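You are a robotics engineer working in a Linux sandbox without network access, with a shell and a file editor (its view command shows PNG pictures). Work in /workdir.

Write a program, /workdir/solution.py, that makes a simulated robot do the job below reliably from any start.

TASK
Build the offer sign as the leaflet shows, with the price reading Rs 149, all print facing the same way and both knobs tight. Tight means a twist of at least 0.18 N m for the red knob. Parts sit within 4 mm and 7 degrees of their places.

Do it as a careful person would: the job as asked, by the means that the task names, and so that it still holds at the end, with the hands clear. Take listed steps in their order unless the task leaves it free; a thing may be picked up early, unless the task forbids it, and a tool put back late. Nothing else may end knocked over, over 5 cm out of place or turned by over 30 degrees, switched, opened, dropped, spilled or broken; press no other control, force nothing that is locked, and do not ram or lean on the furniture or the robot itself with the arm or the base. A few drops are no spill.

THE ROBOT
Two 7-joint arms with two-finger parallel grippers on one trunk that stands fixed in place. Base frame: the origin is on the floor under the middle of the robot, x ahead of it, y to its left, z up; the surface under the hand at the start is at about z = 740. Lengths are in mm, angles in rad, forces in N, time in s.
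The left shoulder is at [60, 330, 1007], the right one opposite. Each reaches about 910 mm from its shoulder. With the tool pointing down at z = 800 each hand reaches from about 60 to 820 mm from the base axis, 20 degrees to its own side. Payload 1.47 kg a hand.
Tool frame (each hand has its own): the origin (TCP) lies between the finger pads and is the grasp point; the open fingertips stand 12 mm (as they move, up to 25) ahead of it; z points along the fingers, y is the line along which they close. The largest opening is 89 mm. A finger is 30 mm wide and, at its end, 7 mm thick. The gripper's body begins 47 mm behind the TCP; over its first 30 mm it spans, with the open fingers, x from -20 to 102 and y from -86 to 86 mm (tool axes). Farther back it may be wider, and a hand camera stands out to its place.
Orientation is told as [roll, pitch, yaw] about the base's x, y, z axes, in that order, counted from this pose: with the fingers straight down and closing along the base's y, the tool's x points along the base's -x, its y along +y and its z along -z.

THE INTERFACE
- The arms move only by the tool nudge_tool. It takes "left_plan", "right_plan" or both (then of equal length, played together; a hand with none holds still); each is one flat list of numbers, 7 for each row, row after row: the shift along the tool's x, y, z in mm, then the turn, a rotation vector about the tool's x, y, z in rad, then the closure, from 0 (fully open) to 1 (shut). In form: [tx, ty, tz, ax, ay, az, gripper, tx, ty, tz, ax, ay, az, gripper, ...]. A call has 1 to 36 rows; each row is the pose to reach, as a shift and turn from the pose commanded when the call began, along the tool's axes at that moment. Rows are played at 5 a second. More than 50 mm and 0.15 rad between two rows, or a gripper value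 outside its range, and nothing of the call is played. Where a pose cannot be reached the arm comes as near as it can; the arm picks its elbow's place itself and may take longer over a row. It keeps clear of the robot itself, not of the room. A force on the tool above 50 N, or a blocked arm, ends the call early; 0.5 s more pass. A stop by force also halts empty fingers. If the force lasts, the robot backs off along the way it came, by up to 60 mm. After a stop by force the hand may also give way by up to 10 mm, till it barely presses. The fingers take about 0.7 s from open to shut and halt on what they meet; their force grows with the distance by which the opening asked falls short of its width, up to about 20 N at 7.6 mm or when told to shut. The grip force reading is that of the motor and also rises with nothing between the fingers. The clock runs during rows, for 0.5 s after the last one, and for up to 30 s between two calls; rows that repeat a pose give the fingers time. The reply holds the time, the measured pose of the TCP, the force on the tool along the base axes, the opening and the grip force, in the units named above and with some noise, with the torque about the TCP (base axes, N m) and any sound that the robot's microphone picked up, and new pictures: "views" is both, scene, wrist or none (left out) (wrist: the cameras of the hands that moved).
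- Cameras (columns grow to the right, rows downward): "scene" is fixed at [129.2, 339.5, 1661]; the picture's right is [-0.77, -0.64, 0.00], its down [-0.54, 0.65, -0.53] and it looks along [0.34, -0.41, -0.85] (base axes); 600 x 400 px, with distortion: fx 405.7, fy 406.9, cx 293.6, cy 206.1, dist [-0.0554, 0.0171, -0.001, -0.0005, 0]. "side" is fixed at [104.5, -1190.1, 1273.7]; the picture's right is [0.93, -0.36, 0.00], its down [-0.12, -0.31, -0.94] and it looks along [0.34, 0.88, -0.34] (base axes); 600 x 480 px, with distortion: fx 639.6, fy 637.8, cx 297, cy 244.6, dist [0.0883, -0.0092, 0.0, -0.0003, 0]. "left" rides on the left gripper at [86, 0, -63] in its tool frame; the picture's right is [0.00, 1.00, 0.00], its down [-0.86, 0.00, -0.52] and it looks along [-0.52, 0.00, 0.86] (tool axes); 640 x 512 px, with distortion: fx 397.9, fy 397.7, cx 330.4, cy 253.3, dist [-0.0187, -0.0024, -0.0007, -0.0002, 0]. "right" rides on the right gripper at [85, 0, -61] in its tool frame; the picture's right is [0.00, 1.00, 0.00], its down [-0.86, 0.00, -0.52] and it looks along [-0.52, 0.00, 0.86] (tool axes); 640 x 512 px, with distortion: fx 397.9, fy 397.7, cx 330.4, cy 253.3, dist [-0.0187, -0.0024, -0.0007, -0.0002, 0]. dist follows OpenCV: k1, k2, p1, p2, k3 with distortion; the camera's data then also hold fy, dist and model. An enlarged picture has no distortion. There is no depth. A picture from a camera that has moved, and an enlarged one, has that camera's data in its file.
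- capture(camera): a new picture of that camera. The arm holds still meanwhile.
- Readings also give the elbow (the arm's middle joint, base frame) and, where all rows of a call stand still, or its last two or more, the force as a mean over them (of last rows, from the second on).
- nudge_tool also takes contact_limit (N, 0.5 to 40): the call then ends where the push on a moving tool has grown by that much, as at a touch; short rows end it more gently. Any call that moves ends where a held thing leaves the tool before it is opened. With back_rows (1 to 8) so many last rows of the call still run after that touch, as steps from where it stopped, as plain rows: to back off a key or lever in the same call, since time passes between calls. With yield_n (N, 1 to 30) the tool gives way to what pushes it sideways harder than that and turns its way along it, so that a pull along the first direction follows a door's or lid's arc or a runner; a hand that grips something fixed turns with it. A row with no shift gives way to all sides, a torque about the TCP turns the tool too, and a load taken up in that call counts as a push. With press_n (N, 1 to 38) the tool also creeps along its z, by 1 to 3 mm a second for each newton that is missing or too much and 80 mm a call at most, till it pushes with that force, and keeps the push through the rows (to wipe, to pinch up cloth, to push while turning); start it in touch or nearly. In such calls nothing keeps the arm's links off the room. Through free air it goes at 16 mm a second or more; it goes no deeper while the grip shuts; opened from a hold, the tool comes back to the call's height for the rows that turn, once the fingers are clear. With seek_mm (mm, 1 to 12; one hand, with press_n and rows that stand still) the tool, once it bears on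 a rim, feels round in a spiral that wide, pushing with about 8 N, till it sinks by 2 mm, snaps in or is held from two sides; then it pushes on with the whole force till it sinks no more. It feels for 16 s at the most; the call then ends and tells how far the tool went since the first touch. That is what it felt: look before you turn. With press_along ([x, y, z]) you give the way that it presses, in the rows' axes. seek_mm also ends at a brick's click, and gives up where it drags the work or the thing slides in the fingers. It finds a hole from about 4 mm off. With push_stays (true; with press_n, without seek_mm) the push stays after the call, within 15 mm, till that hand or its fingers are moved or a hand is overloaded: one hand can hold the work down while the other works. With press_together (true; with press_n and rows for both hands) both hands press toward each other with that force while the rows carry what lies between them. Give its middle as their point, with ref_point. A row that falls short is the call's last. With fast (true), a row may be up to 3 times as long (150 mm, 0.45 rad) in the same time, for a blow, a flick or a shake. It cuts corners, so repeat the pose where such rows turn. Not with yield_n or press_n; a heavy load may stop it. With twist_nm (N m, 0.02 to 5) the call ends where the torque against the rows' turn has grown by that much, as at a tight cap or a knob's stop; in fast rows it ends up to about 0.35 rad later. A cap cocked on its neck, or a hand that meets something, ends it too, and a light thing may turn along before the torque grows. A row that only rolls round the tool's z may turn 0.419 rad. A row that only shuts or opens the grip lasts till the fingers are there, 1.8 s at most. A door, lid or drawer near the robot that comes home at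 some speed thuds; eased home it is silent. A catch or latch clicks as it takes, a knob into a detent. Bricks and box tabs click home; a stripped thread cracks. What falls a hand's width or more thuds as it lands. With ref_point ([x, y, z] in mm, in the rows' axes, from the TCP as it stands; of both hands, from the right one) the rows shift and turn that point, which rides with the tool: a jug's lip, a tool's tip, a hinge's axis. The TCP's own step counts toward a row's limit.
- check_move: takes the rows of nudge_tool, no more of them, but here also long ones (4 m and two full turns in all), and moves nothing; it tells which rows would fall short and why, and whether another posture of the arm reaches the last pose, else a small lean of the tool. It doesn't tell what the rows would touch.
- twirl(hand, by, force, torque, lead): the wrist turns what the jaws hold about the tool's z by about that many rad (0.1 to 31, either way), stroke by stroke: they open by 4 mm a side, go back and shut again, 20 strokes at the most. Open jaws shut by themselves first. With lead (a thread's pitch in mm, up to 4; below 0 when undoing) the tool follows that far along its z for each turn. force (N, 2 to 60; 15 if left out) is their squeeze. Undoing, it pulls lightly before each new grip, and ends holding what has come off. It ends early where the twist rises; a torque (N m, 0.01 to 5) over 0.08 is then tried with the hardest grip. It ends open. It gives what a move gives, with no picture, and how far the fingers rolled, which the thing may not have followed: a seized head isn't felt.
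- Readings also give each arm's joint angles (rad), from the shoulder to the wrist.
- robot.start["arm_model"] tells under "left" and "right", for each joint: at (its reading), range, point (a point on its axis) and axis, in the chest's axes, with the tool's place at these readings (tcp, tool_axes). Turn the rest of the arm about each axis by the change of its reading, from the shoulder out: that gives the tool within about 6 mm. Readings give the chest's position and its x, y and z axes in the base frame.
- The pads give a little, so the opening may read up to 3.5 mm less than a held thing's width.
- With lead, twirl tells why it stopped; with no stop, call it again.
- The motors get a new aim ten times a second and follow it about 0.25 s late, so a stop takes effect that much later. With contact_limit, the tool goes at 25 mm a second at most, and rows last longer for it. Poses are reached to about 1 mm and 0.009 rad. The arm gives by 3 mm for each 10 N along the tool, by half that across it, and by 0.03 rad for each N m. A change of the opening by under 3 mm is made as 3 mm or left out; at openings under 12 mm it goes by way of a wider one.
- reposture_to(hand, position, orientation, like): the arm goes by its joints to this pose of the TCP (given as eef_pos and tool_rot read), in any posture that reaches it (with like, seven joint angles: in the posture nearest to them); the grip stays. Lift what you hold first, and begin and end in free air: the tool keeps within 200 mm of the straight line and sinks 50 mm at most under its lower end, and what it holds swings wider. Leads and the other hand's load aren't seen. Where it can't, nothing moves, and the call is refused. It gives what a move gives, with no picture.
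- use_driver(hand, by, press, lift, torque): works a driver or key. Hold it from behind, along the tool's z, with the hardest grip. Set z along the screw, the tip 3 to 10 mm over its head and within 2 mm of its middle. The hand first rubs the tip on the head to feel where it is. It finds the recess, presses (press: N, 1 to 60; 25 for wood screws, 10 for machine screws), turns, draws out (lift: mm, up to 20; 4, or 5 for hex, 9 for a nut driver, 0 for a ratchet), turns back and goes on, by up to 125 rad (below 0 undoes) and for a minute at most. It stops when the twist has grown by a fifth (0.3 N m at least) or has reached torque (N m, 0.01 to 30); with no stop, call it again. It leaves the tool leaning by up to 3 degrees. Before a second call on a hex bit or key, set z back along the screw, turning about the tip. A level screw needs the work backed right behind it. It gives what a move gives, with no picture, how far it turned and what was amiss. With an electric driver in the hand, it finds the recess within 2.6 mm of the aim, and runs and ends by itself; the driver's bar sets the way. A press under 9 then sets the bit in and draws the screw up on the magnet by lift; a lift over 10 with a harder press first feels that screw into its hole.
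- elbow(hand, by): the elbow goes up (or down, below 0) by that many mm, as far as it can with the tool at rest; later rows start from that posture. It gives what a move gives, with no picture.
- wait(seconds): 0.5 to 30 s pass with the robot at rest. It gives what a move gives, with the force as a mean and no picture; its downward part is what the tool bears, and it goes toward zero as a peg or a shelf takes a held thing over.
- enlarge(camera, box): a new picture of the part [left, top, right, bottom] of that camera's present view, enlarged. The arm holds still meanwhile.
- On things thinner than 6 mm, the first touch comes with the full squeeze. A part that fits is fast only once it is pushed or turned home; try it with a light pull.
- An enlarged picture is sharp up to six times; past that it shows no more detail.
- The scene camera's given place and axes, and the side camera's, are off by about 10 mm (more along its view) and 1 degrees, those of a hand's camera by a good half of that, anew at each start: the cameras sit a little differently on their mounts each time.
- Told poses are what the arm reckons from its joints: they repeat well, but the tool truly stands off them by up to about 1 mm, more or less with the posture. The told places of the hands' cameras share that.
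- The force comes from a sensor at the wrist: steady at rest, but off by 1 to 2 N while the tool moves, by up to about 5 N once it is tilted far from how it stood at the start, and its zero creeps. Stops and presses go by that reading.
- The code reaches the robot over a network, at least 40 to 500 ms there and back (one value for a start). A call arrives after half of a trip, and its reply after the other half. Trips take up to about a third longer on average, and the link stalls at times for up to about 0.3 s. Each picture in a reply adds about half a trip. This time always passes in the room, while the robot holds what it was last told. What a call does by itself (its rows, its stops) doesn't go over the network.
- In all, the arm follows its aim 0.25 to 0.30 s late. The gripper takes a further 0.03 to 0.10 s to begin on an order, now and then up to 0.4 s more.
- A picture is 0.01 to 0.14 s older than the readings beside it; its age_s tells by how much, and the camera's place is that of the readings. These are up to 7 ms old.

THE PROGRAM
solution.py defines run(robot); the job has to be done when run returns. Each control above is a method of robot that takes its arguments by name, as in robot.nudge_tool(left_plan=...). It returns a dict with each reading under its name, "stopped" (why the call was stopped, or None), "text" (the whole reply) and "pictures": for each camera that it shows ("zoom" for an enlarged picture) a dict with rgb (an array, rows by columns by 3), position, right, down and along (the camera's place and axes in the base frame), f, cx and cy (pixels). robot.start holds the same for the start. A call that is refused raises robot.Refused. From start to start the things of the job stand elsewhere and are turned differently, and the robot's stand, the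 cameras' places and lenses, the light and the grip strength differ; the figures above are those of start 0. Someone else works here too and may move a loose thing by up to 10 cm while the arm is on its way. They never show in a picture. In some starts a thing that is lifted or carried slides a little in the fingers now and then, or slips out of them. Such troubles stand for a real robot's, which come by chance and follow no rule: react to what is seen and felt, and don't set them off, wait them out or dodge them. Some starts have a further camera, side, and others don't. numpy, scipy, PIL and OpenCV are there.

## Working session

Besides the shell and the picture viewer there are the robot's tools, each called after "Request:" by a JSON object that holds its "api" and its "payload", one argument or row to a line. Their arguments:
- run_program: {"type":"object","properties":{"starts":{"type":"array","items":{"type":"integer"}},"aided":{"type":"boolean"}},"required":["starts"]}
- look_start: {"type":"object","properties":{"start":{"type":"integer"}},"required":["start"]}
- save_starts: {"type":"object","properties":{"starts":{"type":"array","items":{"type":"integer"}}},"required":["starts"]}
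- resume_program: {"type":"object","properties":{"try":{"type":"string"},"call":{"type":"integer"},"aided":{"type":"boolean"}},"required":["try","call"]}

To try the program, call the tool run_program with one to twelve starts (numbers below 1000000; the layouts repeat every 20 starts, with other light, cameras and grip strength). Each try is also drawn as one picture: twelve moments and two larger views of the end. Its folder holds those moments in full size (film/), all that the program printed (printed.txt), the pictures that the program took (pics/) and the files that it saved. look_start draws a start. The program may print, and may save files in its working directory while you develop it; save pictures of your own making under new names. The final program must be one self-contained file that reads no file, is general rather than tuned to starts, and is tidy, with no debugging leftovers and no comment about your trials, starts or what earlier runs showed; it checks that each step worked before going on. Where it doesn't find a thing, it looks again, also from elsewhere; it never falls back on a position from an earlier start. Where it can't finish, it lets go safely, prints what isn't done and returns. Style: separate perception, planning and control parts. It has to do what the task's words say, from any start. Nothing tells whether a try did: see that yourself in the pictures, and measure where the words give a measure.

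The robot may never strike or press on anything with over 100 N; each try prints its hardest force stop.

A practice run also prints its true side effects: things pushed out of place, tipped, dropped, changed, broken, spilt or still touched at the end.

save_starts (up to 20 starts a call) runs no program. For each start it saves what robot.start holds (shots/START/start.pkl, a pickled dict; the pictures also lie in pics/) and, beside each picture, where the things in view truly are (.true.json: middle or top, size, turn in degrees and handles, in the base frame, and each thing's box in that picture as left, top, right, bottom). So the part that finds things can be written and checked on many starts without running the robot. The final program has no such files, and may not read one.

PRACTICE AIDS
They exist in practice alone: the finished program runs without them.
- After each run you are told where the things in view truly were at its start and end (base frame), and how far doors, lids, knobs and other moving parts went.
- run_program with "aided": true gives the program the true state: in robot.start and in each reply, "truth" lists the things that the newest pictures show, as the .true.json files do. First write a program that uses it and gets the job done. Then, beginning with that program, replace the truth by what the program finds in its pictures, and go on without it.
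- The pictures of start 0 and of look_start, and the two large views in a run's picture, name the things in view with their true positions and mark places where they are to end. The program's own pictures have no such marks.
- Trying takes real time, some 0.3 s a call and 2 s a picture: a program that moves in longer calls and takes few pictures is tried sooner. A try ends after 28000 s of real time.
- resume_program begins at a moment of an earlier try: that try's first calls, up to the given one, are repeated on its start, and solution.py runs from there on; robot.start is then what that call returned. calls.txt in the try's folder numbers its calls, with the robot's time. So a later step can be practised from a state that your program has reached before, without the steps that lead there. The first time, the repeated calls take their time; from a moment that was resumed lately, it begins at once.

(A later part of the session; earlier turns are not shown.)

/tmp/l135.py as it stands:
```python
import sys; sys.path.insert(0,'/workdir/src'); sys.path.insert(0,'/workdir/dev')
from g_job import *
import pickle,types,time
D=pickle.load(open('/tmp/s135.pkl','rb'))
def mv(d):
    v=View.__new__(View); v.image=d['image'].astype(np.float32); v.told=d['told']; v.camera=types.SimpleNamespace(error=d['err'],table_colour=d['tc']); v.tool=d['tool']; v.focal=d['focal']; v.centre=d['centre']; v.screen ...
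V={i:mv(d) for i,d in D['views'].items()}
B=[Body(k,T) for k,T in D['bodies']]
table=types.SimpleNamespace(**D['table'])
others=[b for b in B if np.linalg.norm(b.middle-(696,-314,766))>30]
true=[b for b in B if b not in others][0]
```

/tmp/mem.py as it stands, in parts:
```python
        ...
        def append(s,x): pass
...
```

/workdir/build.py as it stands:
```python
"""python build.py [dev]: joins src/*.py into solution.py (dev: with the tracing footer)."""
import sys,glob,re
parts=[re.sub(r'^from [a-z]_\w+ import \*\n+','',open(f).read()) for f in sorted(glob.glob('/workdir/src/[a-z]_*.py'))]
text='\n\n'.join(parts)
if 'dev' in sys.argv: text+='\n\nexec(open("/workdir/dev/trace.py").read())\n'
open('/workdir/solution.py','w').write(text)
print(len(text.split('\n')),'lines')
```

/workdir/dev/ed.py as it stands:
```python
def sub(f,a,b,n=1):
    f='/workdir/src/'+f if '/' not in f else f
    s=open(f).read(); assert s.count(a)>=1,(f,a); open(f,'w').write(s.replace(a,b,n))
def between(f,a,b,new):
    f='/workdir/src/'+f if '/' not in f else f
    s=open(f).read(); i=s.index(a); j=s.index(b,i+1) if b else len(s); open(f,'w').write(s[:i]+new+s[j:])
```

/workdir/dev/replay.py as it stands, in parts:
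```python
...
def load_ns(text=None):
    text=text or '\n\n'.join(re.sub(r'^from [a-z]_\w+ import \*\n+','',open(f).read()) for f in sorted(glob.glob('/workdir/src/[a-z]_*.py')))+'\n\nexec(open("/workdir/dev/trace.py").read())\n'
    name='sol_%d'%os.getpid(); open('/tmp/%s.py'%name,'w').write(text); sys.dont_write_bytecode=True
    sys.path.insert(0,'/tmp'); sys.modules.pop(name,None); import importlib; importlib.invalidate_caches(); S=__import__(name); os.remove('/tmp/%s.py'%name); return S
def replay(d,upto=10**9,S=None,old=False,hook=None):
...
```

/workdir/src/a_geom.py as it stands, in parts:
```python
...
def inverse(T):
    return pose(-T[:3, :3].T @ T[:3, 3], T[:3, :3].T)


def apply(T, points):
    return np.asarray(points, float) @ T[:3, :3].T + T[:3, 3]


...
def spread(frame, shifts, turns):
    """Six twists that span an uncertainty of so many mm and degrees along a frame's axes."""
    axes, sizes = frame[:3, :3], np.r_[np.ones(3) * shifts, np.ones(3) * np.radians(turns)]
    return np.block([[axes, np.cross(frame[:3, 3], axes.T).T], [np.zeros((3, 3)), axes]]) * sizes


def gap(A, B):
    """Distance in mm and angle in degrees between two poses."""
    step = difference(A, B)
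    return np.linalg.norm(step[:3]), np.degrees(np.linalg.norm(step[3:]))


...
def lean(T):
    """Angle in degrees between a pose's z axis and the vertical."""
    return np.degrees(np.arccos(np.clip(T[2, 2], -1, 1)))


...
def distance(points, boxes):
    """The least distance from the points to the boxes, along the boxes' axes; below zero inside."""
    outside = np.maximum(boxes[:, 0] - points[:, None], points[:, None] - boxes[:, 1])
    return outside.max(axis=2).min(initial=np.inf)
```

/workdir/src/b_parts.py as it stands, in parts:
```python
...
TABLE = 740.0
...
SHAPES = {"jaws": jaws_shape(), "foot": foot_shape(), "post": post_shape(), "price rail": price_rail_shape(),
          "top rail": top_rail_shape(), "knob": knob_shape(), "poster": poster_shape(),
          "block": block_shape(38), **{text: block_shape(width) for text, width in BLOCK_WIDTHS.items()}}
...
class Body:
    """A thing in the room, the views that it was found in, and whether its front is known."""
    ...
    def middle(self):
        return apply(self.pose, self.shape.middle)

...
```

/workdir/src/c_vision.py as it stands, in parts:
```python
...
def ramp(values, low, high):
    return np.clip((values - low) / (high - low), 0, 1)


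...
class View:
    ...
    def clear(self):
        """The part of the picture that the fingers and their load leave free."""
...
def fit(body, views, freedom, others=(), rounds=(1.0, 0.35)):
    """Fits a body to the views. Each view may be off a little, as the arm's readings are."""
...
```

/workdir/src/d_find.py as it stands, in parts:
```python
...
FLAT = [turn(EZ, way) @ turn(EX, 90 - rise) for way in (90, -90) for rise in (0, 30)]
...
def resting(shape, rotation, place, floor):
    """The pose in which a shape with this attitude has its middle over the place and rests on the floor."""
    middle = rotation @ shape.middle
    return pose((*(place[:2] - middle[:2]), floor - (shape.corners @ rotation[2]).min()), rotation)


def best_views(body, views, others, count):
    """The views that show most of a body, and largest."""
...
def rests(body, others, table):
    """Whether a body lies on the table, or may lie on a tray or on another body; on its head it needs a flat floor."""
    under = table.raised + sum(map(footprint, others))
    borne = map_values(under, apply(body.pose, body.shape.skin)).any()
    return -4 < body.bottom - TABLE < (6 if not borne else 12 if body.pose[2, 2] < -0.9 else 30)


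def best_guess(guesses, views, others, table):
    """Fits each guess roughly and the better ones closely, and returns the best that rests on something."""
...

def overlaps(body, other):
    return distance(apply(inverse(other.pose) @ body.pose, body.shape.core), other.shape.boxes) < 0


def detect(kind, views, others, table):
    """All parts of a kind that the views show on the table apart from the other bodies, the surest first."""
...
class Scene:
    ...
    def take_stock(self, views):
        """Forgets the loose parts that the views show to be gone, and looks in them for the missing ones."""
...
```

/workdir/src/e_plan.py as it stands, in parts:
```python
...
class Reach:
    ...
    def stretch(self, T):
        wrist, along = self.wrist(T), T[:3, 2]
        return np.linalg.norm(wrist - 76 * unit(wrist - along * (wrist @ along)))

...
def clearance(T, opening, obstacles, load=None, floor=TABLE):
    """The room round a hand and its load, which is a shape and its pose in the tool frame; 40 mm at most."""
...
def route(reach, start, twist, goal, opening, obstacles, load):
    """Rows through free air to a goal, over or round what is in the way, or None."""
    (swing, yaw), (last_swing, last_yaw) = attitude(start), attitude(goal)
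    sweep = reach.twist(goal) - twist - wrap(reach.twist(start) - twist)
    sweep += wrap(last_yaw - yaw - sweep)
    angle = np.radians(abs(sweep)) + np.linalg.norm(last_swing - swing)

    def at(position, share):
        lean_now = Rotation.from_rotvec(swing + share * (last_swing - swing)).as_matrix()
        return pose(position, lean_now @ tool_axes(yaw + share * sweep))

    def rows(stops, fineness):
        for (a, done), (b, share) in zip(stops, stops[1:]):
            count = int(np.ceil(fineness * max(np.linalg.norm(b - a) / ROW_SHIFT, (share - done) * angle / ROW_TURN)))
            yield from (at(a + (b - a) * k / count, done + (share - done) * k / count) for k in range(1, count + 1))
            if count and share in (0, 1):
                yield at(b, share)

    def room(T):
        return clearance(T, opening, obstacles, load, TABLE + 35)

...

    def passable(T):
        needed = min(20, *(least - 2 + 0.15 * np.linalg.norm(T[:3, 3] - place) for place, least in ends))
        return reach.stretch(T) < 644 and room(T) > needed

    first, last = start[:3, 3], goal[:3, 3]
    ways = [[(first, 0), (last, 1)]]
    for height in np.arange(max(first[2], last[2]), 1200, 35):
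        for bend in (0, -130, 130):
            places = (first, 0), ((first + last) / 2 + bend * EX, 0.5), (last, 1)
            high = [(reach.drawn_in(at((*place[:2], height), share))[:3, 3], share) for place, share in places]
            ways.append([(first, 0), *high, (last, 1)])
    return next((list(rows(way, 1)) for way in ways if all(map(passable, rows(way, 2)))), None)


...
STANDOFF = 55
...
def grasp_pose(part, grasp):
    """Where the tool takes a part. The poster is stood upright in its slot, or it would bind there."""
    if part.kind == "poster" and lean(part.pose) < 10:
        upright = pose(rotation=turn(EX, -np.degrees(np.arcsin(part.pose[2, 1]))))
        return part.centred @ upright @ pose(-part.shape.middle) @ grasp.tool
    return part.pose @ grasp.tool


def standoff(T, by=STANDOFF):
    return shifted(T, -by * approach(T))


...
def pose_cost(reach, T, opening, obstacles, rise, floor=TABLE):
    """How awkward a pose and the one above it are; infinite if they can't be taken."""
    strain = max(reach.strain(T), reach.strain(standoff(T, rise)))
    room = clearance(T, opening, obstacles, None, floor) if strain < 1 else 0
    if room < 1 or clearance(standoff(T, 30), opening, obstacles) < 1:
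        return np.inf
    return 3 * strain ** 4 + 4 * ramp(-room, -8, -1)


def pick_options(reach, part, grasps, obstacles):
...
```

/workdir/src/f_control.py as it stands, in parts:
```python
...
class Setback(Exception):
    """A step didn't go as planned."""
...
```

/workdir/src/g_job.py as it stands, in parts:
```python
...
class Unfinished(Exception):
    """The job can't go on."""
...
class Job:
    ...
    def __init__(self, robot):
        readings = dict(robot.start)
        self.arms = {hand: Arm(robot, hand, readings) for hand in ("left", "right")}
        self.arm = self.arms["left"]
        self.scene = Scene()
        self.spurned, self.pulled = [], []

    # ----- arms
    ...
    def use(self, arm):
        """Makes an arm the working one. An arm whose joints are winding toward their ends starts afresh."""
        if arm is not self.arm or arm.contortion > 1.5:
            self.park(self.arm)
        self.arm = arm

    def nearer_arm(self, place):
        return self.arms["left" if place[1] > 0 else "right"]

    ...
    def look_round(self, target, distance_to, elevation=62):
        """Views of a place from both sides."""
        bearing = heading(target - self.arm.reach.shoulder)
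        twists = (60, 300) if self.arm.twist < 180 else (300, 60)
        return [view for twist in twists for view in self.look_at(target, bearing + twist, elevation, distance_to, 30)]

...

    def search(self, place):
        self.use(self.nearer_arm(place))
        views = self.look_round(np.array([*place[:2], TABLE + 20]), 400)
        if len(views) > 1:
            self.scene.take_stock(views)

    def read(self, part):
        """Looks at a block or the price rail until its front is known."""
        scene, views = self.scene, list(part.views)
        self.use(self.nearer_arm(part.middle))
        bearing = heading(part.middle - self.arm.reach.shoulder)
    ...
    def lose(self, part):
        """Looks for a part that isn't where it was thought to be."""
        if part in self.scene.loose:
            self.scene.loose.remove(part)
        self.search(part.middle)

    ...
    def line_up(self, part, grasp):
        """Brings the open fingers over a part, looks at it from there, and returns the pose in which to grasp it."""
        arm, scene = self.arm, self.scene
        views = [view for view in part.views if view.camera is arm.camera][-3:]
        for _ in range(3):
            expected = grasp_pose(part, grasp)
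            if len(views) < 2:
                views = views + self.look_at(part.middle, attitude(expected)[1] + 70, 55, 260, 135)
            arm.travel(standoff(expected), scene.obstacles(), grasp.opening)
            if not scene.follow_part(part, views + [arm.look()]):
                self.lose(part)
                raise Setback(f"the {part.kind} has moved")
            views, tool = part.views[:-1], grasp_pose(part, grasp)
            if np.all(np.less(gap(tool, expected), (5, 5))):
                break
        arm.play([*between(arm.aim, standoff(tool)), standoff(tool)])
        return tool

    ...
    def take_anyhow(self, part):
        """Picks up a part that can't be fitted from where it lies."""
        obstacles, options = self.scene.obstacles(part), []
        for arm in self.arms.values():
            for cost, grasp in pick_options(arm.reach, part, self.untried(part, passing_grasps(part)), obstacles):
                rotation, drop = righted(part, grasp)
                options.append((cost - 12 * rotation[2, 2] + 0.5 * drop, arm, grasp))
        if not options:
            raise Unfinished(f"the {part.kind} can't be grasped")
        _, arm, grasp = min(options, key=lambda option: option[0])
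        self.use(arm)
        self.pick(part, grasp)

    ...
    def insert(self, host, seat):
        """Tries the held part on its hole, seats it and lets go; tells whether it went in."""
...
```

```bash
cd /workdir; cat > /tmp/t135.py <<'E'
exec(open('/tmp/l135.py').read())
import d_find
print(true.middle,true.bottom,[o.kind for o in others if overlaps(true,o) or overlaps(o,true)],rests(true,others,table))
for ids,place in (([59,60],(700,-315)),([67,68,69],(698,-315)),([62,63],(692,-312))):
    views=[V[i] for i in ids]
    gs=[Body('block',resting(SHAPES['block'],a,np.array(place,float),TABLE+5)) for a in FLAT]
    print(ids,[len(best_views(g,views,others,4)) for g in gs])
    for g in gs:
        r=fit(g,views,spread(g.centred,5,10),others,(1.0,)); b=Body('block',r.pose)
        print('  ',g.middle.round(),np.round(gap(g.centred,true.centred)),'->',b.middle.round(),round(lean(b.pose)),round(r.support,2),round(r.evidence),round(b.bottom),rests(b,others,table))
    b=best_guess(gs,views,others,table)
    if b: print(b.middle,lean(b.pose),b.support,[o.kind for o in others if overlaps(b,o) or overlaps(o,b)])
E
OMP_NUM_THREADS=1 python /tmp/t135.py; sed -n 1,157p src/b_parts.py
```

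```text
[ 695.65965138 -313.92510182  767.18670127] 745.9782457410452 [] True
[59, 60] [2, 2, 2, 2]
   [ 700. -315.  755.] [ 13. 178.] -> [ 697. -312.  762.] 79 0.59 24 747 True
   [ 700. -315.  766.] [  5. 176.] -> [ 696. -314.  766.] 60 0.86 80 745 True
   [ 700. -315.  755.] [ 13. 149.] -> [ 703. -313.  765.] 89 0.48 9 753 True
   [ 700. -315.  766.] [  5. 119.] -> [ 705. -315.  765.] 76 0.47 8 745 True
[ 695.85150619 -314.13330954  766.0016447 ] 59.63964280432684 0.85775854586817 ['poster']
[67, 68, 69] [3, 3, 3, 3]
   [ 698. -315.  755.] [ 13. 178.] -> [ 696. -310.  761.] 70 0.52 24 740 True
   [ 698. -315.  766.] [  3. 176.] -> [ 696. -314.  766.] 59 0.89 139 745 True
   [ 698. -315.  755.] [ 13. 149.] -> [ 706. -318.  759.] 87 0.4 -6 745 True
   [ 698. -315.  766.] [  3. 119.] -> [ 705. -316.  759.] 66 0.4 -8 739 True
[ 695.85742105 -314.00115392  766.29572273] 58.93171982026146 0.8910409049798299 ['poster']
[62, 63] [2, 2, 2, 2]
   [ 692. -312.  755.] [ 13. 178.] -> [ 698. -313.  764.] 75 0.61 30 748 True
   [ 692. -312.  766.] [  4. 176.] -> [ 696. -314.  767.] 60 0.81 60 746 True
   [ 692. -312.  755.] [ 13. 149.] -> [ 698. -313.  764.] 104 0.52 15 746 True
   [ 692. -312.  766.] [  4. 119.] -> [ 693. -314.  768.] 74 0.39 -5 752 True
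[ 696.13626256 -313.72115     766.52741735] 59.460208085255566 0.8140401302354618 ['poster']
from a_geom import *

# =============================================================================
# The parts. Each has its origin under its middle, z up and its print toward -y.
# =============================================================================

TABLE = 740.0
SPAN = 100.0
PLATE_TOP, SOCKET_TOP, COLLAR_TOP, SHOULDER, RAIL_TOP, STUD_TOP, RIDGE_TOP = 12, 34, 66.6, 147, 157, 168, 173
BLOCK_WIDTHS = {"Rs": 44, "1": 30, "4": 38, "9": 39, "5": 40, "7": 37}
POCKETS = {"Rs": -59.7, "1": -18.6, "4": 19.4, "9": 61.9}
LABEL_Y = -36.1
STARS = np.arange(-60, 61, 30)
# The strokes of each block's print, as lines through points (x, z) of its face.
STROKES = {
    "Rs": [[(-16, 23), (-16, 52), (-6, 52), (-1, 48), (-1, 42), (-6, 38), (-16, 38)], [(-9, 38), (-1, 23)],
           [(14, 39), (10, 41), (6, 38), (7, 34), (14, 30), (15, 26), (10, 23), (6, 25)]],
    "1": [[(0, 18), (0, 59)]],
    "4": [[(-12, 59), (-12, 38), (12, 38)], [(12, 59), (12, 18)]],
    "9": [[(12, 38), (-12, 38), (-12, 59), (12, 59), (12, 18), (-12, 18)]],
    "5": [[(12, 59), (-12, 59), (-12, 38), (12, 38), (12, 18), (-12, 18)]],
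    "7": [[(-12, 59), (12, 59), (12, 18)]],
}


def foot_shape():
    shape = Shape("dark")
    shape.block(250, 100, 0, PLATE_TOP, radius=3)
    for x in (-SPAN, SPAN):
        shape.block(22.8, 22.8, PLATE_TOP, SOCKET_TOP, radius=0.4, x=x)
        shape.rectangle(x, 0, SOCKET_TOP, 16.5, 16.5)
    shape.rectangle(0, LABEL_Y, PLATE_TOP + 0.6, 131, 19.1)
    shape.marks = "dark", lattice((-118, -20, PLATE_TOP), (118, 44, PLATE_TOP), 12)
    return shape


def post_shape():
    shape = Shape(None, symmetry=4)
    shape.block(11.9, 11.9, 0, 135, radius=0.5)
    shape.block(20.8, 20.8, 49.4, 54.6, radius=0.4)
    shape.solid((-2.2, -2.2, 135), (2.2, 2.2, 155))
    shape.rod(3, 136, 154)
    shape.circle(0, 156, 2)
    shape.marks = "white", np.vstack([lattice((-8, -8, 53), (8, 8, 53), 16), lattice((-3, -3, 135), (3, 3, 135), 6)])
    return shape


def price_rail_shape():
    shape = Shape("red")
    shape.block(226, 25.9, 0, 16, radius=0.5)
    for x in (-SPAN, SPAN):
        shape.rectangle(x, 0, 16, 15, 15)
        shape.rectangle(x, 0, 0, 15, 15, up=-1)
    for x in POCKETS.values():
        shape.rectangle(x, 0, 16, 21.5, 11.5)
    return shape


def top_rail_shape():
    shape = Shape("black", symmetry=2)
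    shape.block(226, 26, 0, 9.8, radius=0.5)
    shape.block(161, 10, 9.8, 26, radius=0.3)
    shape.rectangle(0, 0, 26, 156, 4.5)
    for x in (-SPAN, SPAN):
        shape.circle(x, 9.8, 3.5)
    return shape


def block_shape(width):
    shape = Shape("white")
    shape.block(width, 19.9, 10, 66, radius=0.8)
    shape.block(20, 10, 0, 10, radius=0.5)
    return shape


def knob_shape():
    shape = Shape("red", symmetry=10)
    shape.prism(10, 14.06, 5, 16)
    shape.circle(0, 16, 3.3)
    shape.rod(7.8, 0, 5)
    for half in ((13.2, 4.3), (11.0, 8.2), (4.3, 13.2)):
        shape.solid((-half[0], -half[1], 5), (*half, 16))
    shape.solid((-5.5, -5.5, 0), (5.5, 5.5, 5))
    return shape


def poster_shape():
    """Its lower edge is left out, as a slot hides that."""
    shape = Shape(None)
    shape.block(150, 1.2, 0, 70)
    shape.edge((-75, -0.6, 52), (75, -0.6, 52), -EY)
    shape.edges = shape.edges[shape.edges[:, 2] > 18]
    shape.marks = "yellow", lattice((-66, 0, 29), (66, 0, 47), 20)
    return shape


def tray_shape(length, width):
    shape = Shape(None)
    x, y = length / 2, width / 2
    for low, high in (((-x, -y), (x, 4 - y)), ((-x, y - 4), (x, y)), ((-x, -y), (4 - x, y)), ((x - 4, -y), (x, y))):
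        shape.solid((*low, 8), (*high, 14))
    return shape


def jaws_shape():
    """The outline of the open fingers as the hand's camera sees it, in the tool frame."""
    shape = Shape(None)
    shape.solid((-1, -1, -1), (1, 1, 1))
    for side in (1, -1):
        shape.edge((15, 52.6 * side, 3), (15, 52.6 * side, 10), EX, side * EY)
        shape.edge((15, 48.6 * side, 11), (15, 51.6 * side, 11), EX, EZ)
        shape.edge((13, 44.6 * side, 10.55), (-12, 44.6 * side, 10.55), -side * EY, EZ)
        shape.edge((-14, 44.6 * side, 8.5), (-14, 44.6 * side, -3.5), -side * EY, -EX)
    shape.marks = "black", lattice((0, -48, 0), (0, 48, 0), 96)
    return shape


SHAPES = {"jaws": jaws_shape(), "foot": foot_shape(), "post": post_shape(), "price rail": price_rail_shape(),
          "top rail": top_rail_shape(), "knob": knob_shape(), "poster": poster_shape(),
          "block": block_shape(38), **{text: block_shape(width) for text, width in BLOCK_WIDTHS.items()}}


@dataclass(eq=False)
class Body:
    """A thing in the room, the views that it was found in, and whether its front is known."""
    kind: str
    pose: np.ndarray
    shape: Shape = None
    views: list = field(default_factory=list)
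    support: float = 0.0
    read: bool = False

    def __post_init__(self):
        self.shape = self.shape or SHAPES[self.kind]

    @property
    def middle(self):
        return apply(self.pose, self.shape.middle)

    @property
    def centred(self):
        return pose(self.middle, self.pose[:3, :3])

    @property
    def bottom(self):
        return apply(self.pose, self.shape.corners)[:, 2].min()

    @property
    def top(self):
        return apply(self.pose, self.shape.corners)[:, 2].max()


def fingertip(opening):
    """How far the fingertips stand ahead of the TCP."""
    return np.sqrt(55 ** 2 - (opening / 2 - 9) ** 2) - 29.7
```

```bash
cd /workdir; cat > /tmp/t135.py <<'E'
exec(open('/tmp/l135.py').read())
import d_find
old=d_find.rectangles
poster=[o for o in others if o.kind=='poster'][0]
d_find.overlaps=lambda body,other: distance(apply(inverse(other.pose) @ body.pose, body.shape.core), other.shape.boxes) < -4*(body.kind=='poster')-4*(other.kind=='poster')
for least in (0.25,0.15):
  d_find.rectangles=lambda plane,l,w,_,most: old(plane,l,w,least,most)
  print('least',least)
  for ids in ([59,60],[58,59,60],[62,63],[62,63,64,65,66],[68,69],[67,68,69],[76,77],[75,76,77],[84,85],[83,84,85],list(range(1,13))):
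    t=time.time()
    f=d_find.detect('block',[V[i] for i in ids],others,table)
    print('  ',ids[:5],[(b.middle.round().astype(int).tolist(),round(lean(b.pose)),float(round(b.support,2)),float(round(distance(apply(inverse(b.pose)@poster.pose,poster.shape.core),b.shape.boxes),1))) for b in f],round(time.time()-t,1))
E
OMP_NUM_THREADS=1 python /tmp/t135.py
```

```text
least 0.25
   [59, 60] [([696, -314, 766], 60, 0.86, -0.9)] 1.3
   [58, 59, 60] [([696, -314, 766], 59, 0.91, -0.8)] 1.1
   [62, 63] [([696, -314, 767], 59, 0.82, -0.4)] 0.8
   [62, 63, 64, 65, 66] [([696, -314, 766], 60, 0.87, -0.9)] 2.6
   [68, 69] [([696, -314, 766], 59, 0.87, -0.5), ([703, -553, 770], 11, 0.3, 211.6)] 1.2
   [67, 68, 69] [([696, -314, 766], 59, 0.89, -0.2), ([703, -553, 770], 11, 0.3, 211.6)] 2.0
   [76, 77] [([696, -314, 767], 60, 0.83, -0.5)] 1.1
   [75, 76, 77] [([696, -314, 766], 60, 0.89, -0.8)] 1.2
   [84, 85] [([696, -314, 766], 60, 0.84, -1.2)] 1.0
   [83, 84, 85] [([696, -314, 766], 61, 0.84, -1.1)] 1.2
   [1, 2, 3, 4, 5] [([696, -314, 766], 60, 0.79, -1.0), ([680, -165, 781], 0, 0.73, 57.1), ([593, -227, 781], 0, 0.62, 132.8)] 3.5
least 0.15
   [59, 60] [([696, -314, 766], 60, 0.86, -0.9)] 1.1
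   [58, 59, 60] [([696, -314, 766], 59, 0.91, -0.8)] 1.2
   [62, 63] [([696, -314, 767], 59, 0.82, -0.4)] 1.0
   [62, 63, 64, 65, 66] [([696, -314, 766], 60, 0.87, -0.9)] 3.5
   [68, 69] [([696, -314, 766], 59, 0.87, -0.5), ([703, -553, 770], 11, 0.3, 211.6)] 2.0
   [67, 68, 69] [([696, -314, 766], 59, 0.89, -0.2), ([703, -553, 770], 11, 0.3, 211.6)] 1.7
   [76, 77] [([696, -314, 767], 60, 0.83, -0.5)] 1.3
   [75, 76, 77] [([696, -314, 766], 60, 0.89, -0.8)] 1.4
   [84, 85] [([696, -314, 766], 60, 0.84, -1.2)] 1.2
   [83, 84, 85] [([696, -314, 766], 61, 0.84, -1.1)] 1.4
   [1, 2, 3, 4, 5] [([696, -314, 766], 60, 0.79, -1.0), ([680, -165, 781], 0, 0.73, 57.1), ([593, -227, 781], 0, 0.62, 132.8)] 4.1
```

```bash
cd /workdir; cat > /tmp/e1.py <<'E'
import sys; sys.path.insert(0,'/workdir/dev')
from ed import *
sub('src/d_find.py','''def overlaps(body, other):
    return distance(apply(inverse(other.pose) @ body.pose, body.shape.core), other.shape.boxes) < 0
''','''def overlaps(body, other):
    """Whether a body's core reaches into another. The poster is so thin that what leans on it may seem to cut it."""
    depth = -distance(apply(inverse(other.pose) @ body.pose, body.shape.core), other.shape.boxes)
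    return depth > (4 if "poster" in (body.kind, other.kind) and body.kind != other.kind else 0)
''')
sub('src/e_plan.py','''    def passable(T):
        needed = min(20, *(least - 2 + 0.15 * np.linalg.norm(T[:3, 3] - place) for place, least in ends))
        return reach.stretch(T) < 644 and room(T) > needed
''','''    def passable(T, widening):
        needed = min(20, *(least - 2 + widening * np.linalg.norm(T[:3, 3] - place) for place, least in ends))
        return reach.stretch(T) < 644 and room(T) > needed
''')
sub('src/e_plan.py','''    return next((list(rows(way, 1)) for way in ways if all(map(passable, rows(way, 2)))), None)
''','''    return next((list(rows(way, 1)) for widening, way in itertools.product((0.15, 0.02), ways)
                 if all(passable(T, widening) for T in rows(way, 2))), None)
''')
sub('src/e_plan.py','''    """Rows through free air to a goal, over or round what is in the way, or None."""''',
'''    """Rows through free air to a goal, over or round what is in the way, or None.

    The way may be as narrow as its ends are, and has to widen with the distance from them.
    """''')
sub('src/e_plan.py','''    room = clearance(T, opening, obstacles, None, floor) if strain < 1 else 0
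    if room < 1 or clearance(standoff(T, 30), opening, obstacles) < 1:
        return np.inf
    return 3 * strain ** 4 + 4 * ramp(-room, -8, -1)
''','''    room = clearance(T, opening, obstacles, None, floor) if strain < 1 else 0
    way_in = min(clearance(standoff(T, by), opening, obstacles) for by in (30, STANDOFF)) if room >= 1 else 0
    if way_in < 1:
        return np.inf
    return 3 * strain ** 4 + 4 * ramp(-room, -8, -1) + 3 * ramp(-way_in, -6, -1)
''')
sub('src/g_job.py','''        self.spurned, self.pulled = [], []
''','''        self.spurned, self.pulled, self.searched = [], [], []
''')
sub('src/g_job.py','''    def search(self, place):
        self.use(self.nearer_arm(place))
        views = self.look_round(np.array([*place[:2], TABLE + 20]), 400)
        if len(views) > 1:
            self.scene.take_stock(views)
''','''    def search(self, place):
        """Takes stock round a place, from other viewpoints if it has been searched before."""
        target = np.array([*place[:2], TABLE + 20])
        again = sum(np.linalg.norm(target - other) < 30 for other in self.searched)
        self.searched.append(target)
        self.use(self.nearer_arm(place))
        views = self.look_round(target, *((400, 62), (380, 74), (360, 52))[again % 3])
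        if len(views) > 1:
            self.scene.take_stock(views)
''')
sub('src/g_job.py','''        arm, scene = self.arm, self.scene
        tool = self.line_up(part, grasp)
        self.spurned.append(tool)
''','''        """Grasps and lifts a part. A grasp that fails stays on the list of those not to be tried again."""
        arm, scene = self.arm, self.scene
        self.spurned.append(grasp_pose(part, grasp))
        tool = self.spurned[-1] = self.line_up(part, grasp)
''')
sub('src/g_job.py','''        if not options:
            raise Unfinished(f"the {part.kind} can't be grasped")
''','''        if not options:
            self.spurned.clear()
            self.lose(part)
            raise Setback(f"the {part.kind} can't be grasped")
''')
E
python /tmp/e1.py; python build.py dev; for r in 042_start104 042_start121; do OMP_NUM_THREADS=1 python - <<E 2>&1 | tail -2 &
import sys; sys.path.insert(0,'/workdir/dev')
from replay import *
S=replay('$r'); print('$r ok')
E
done; wait
```

```text
2326 lines
042_start104 ok
042_start121 ok
```

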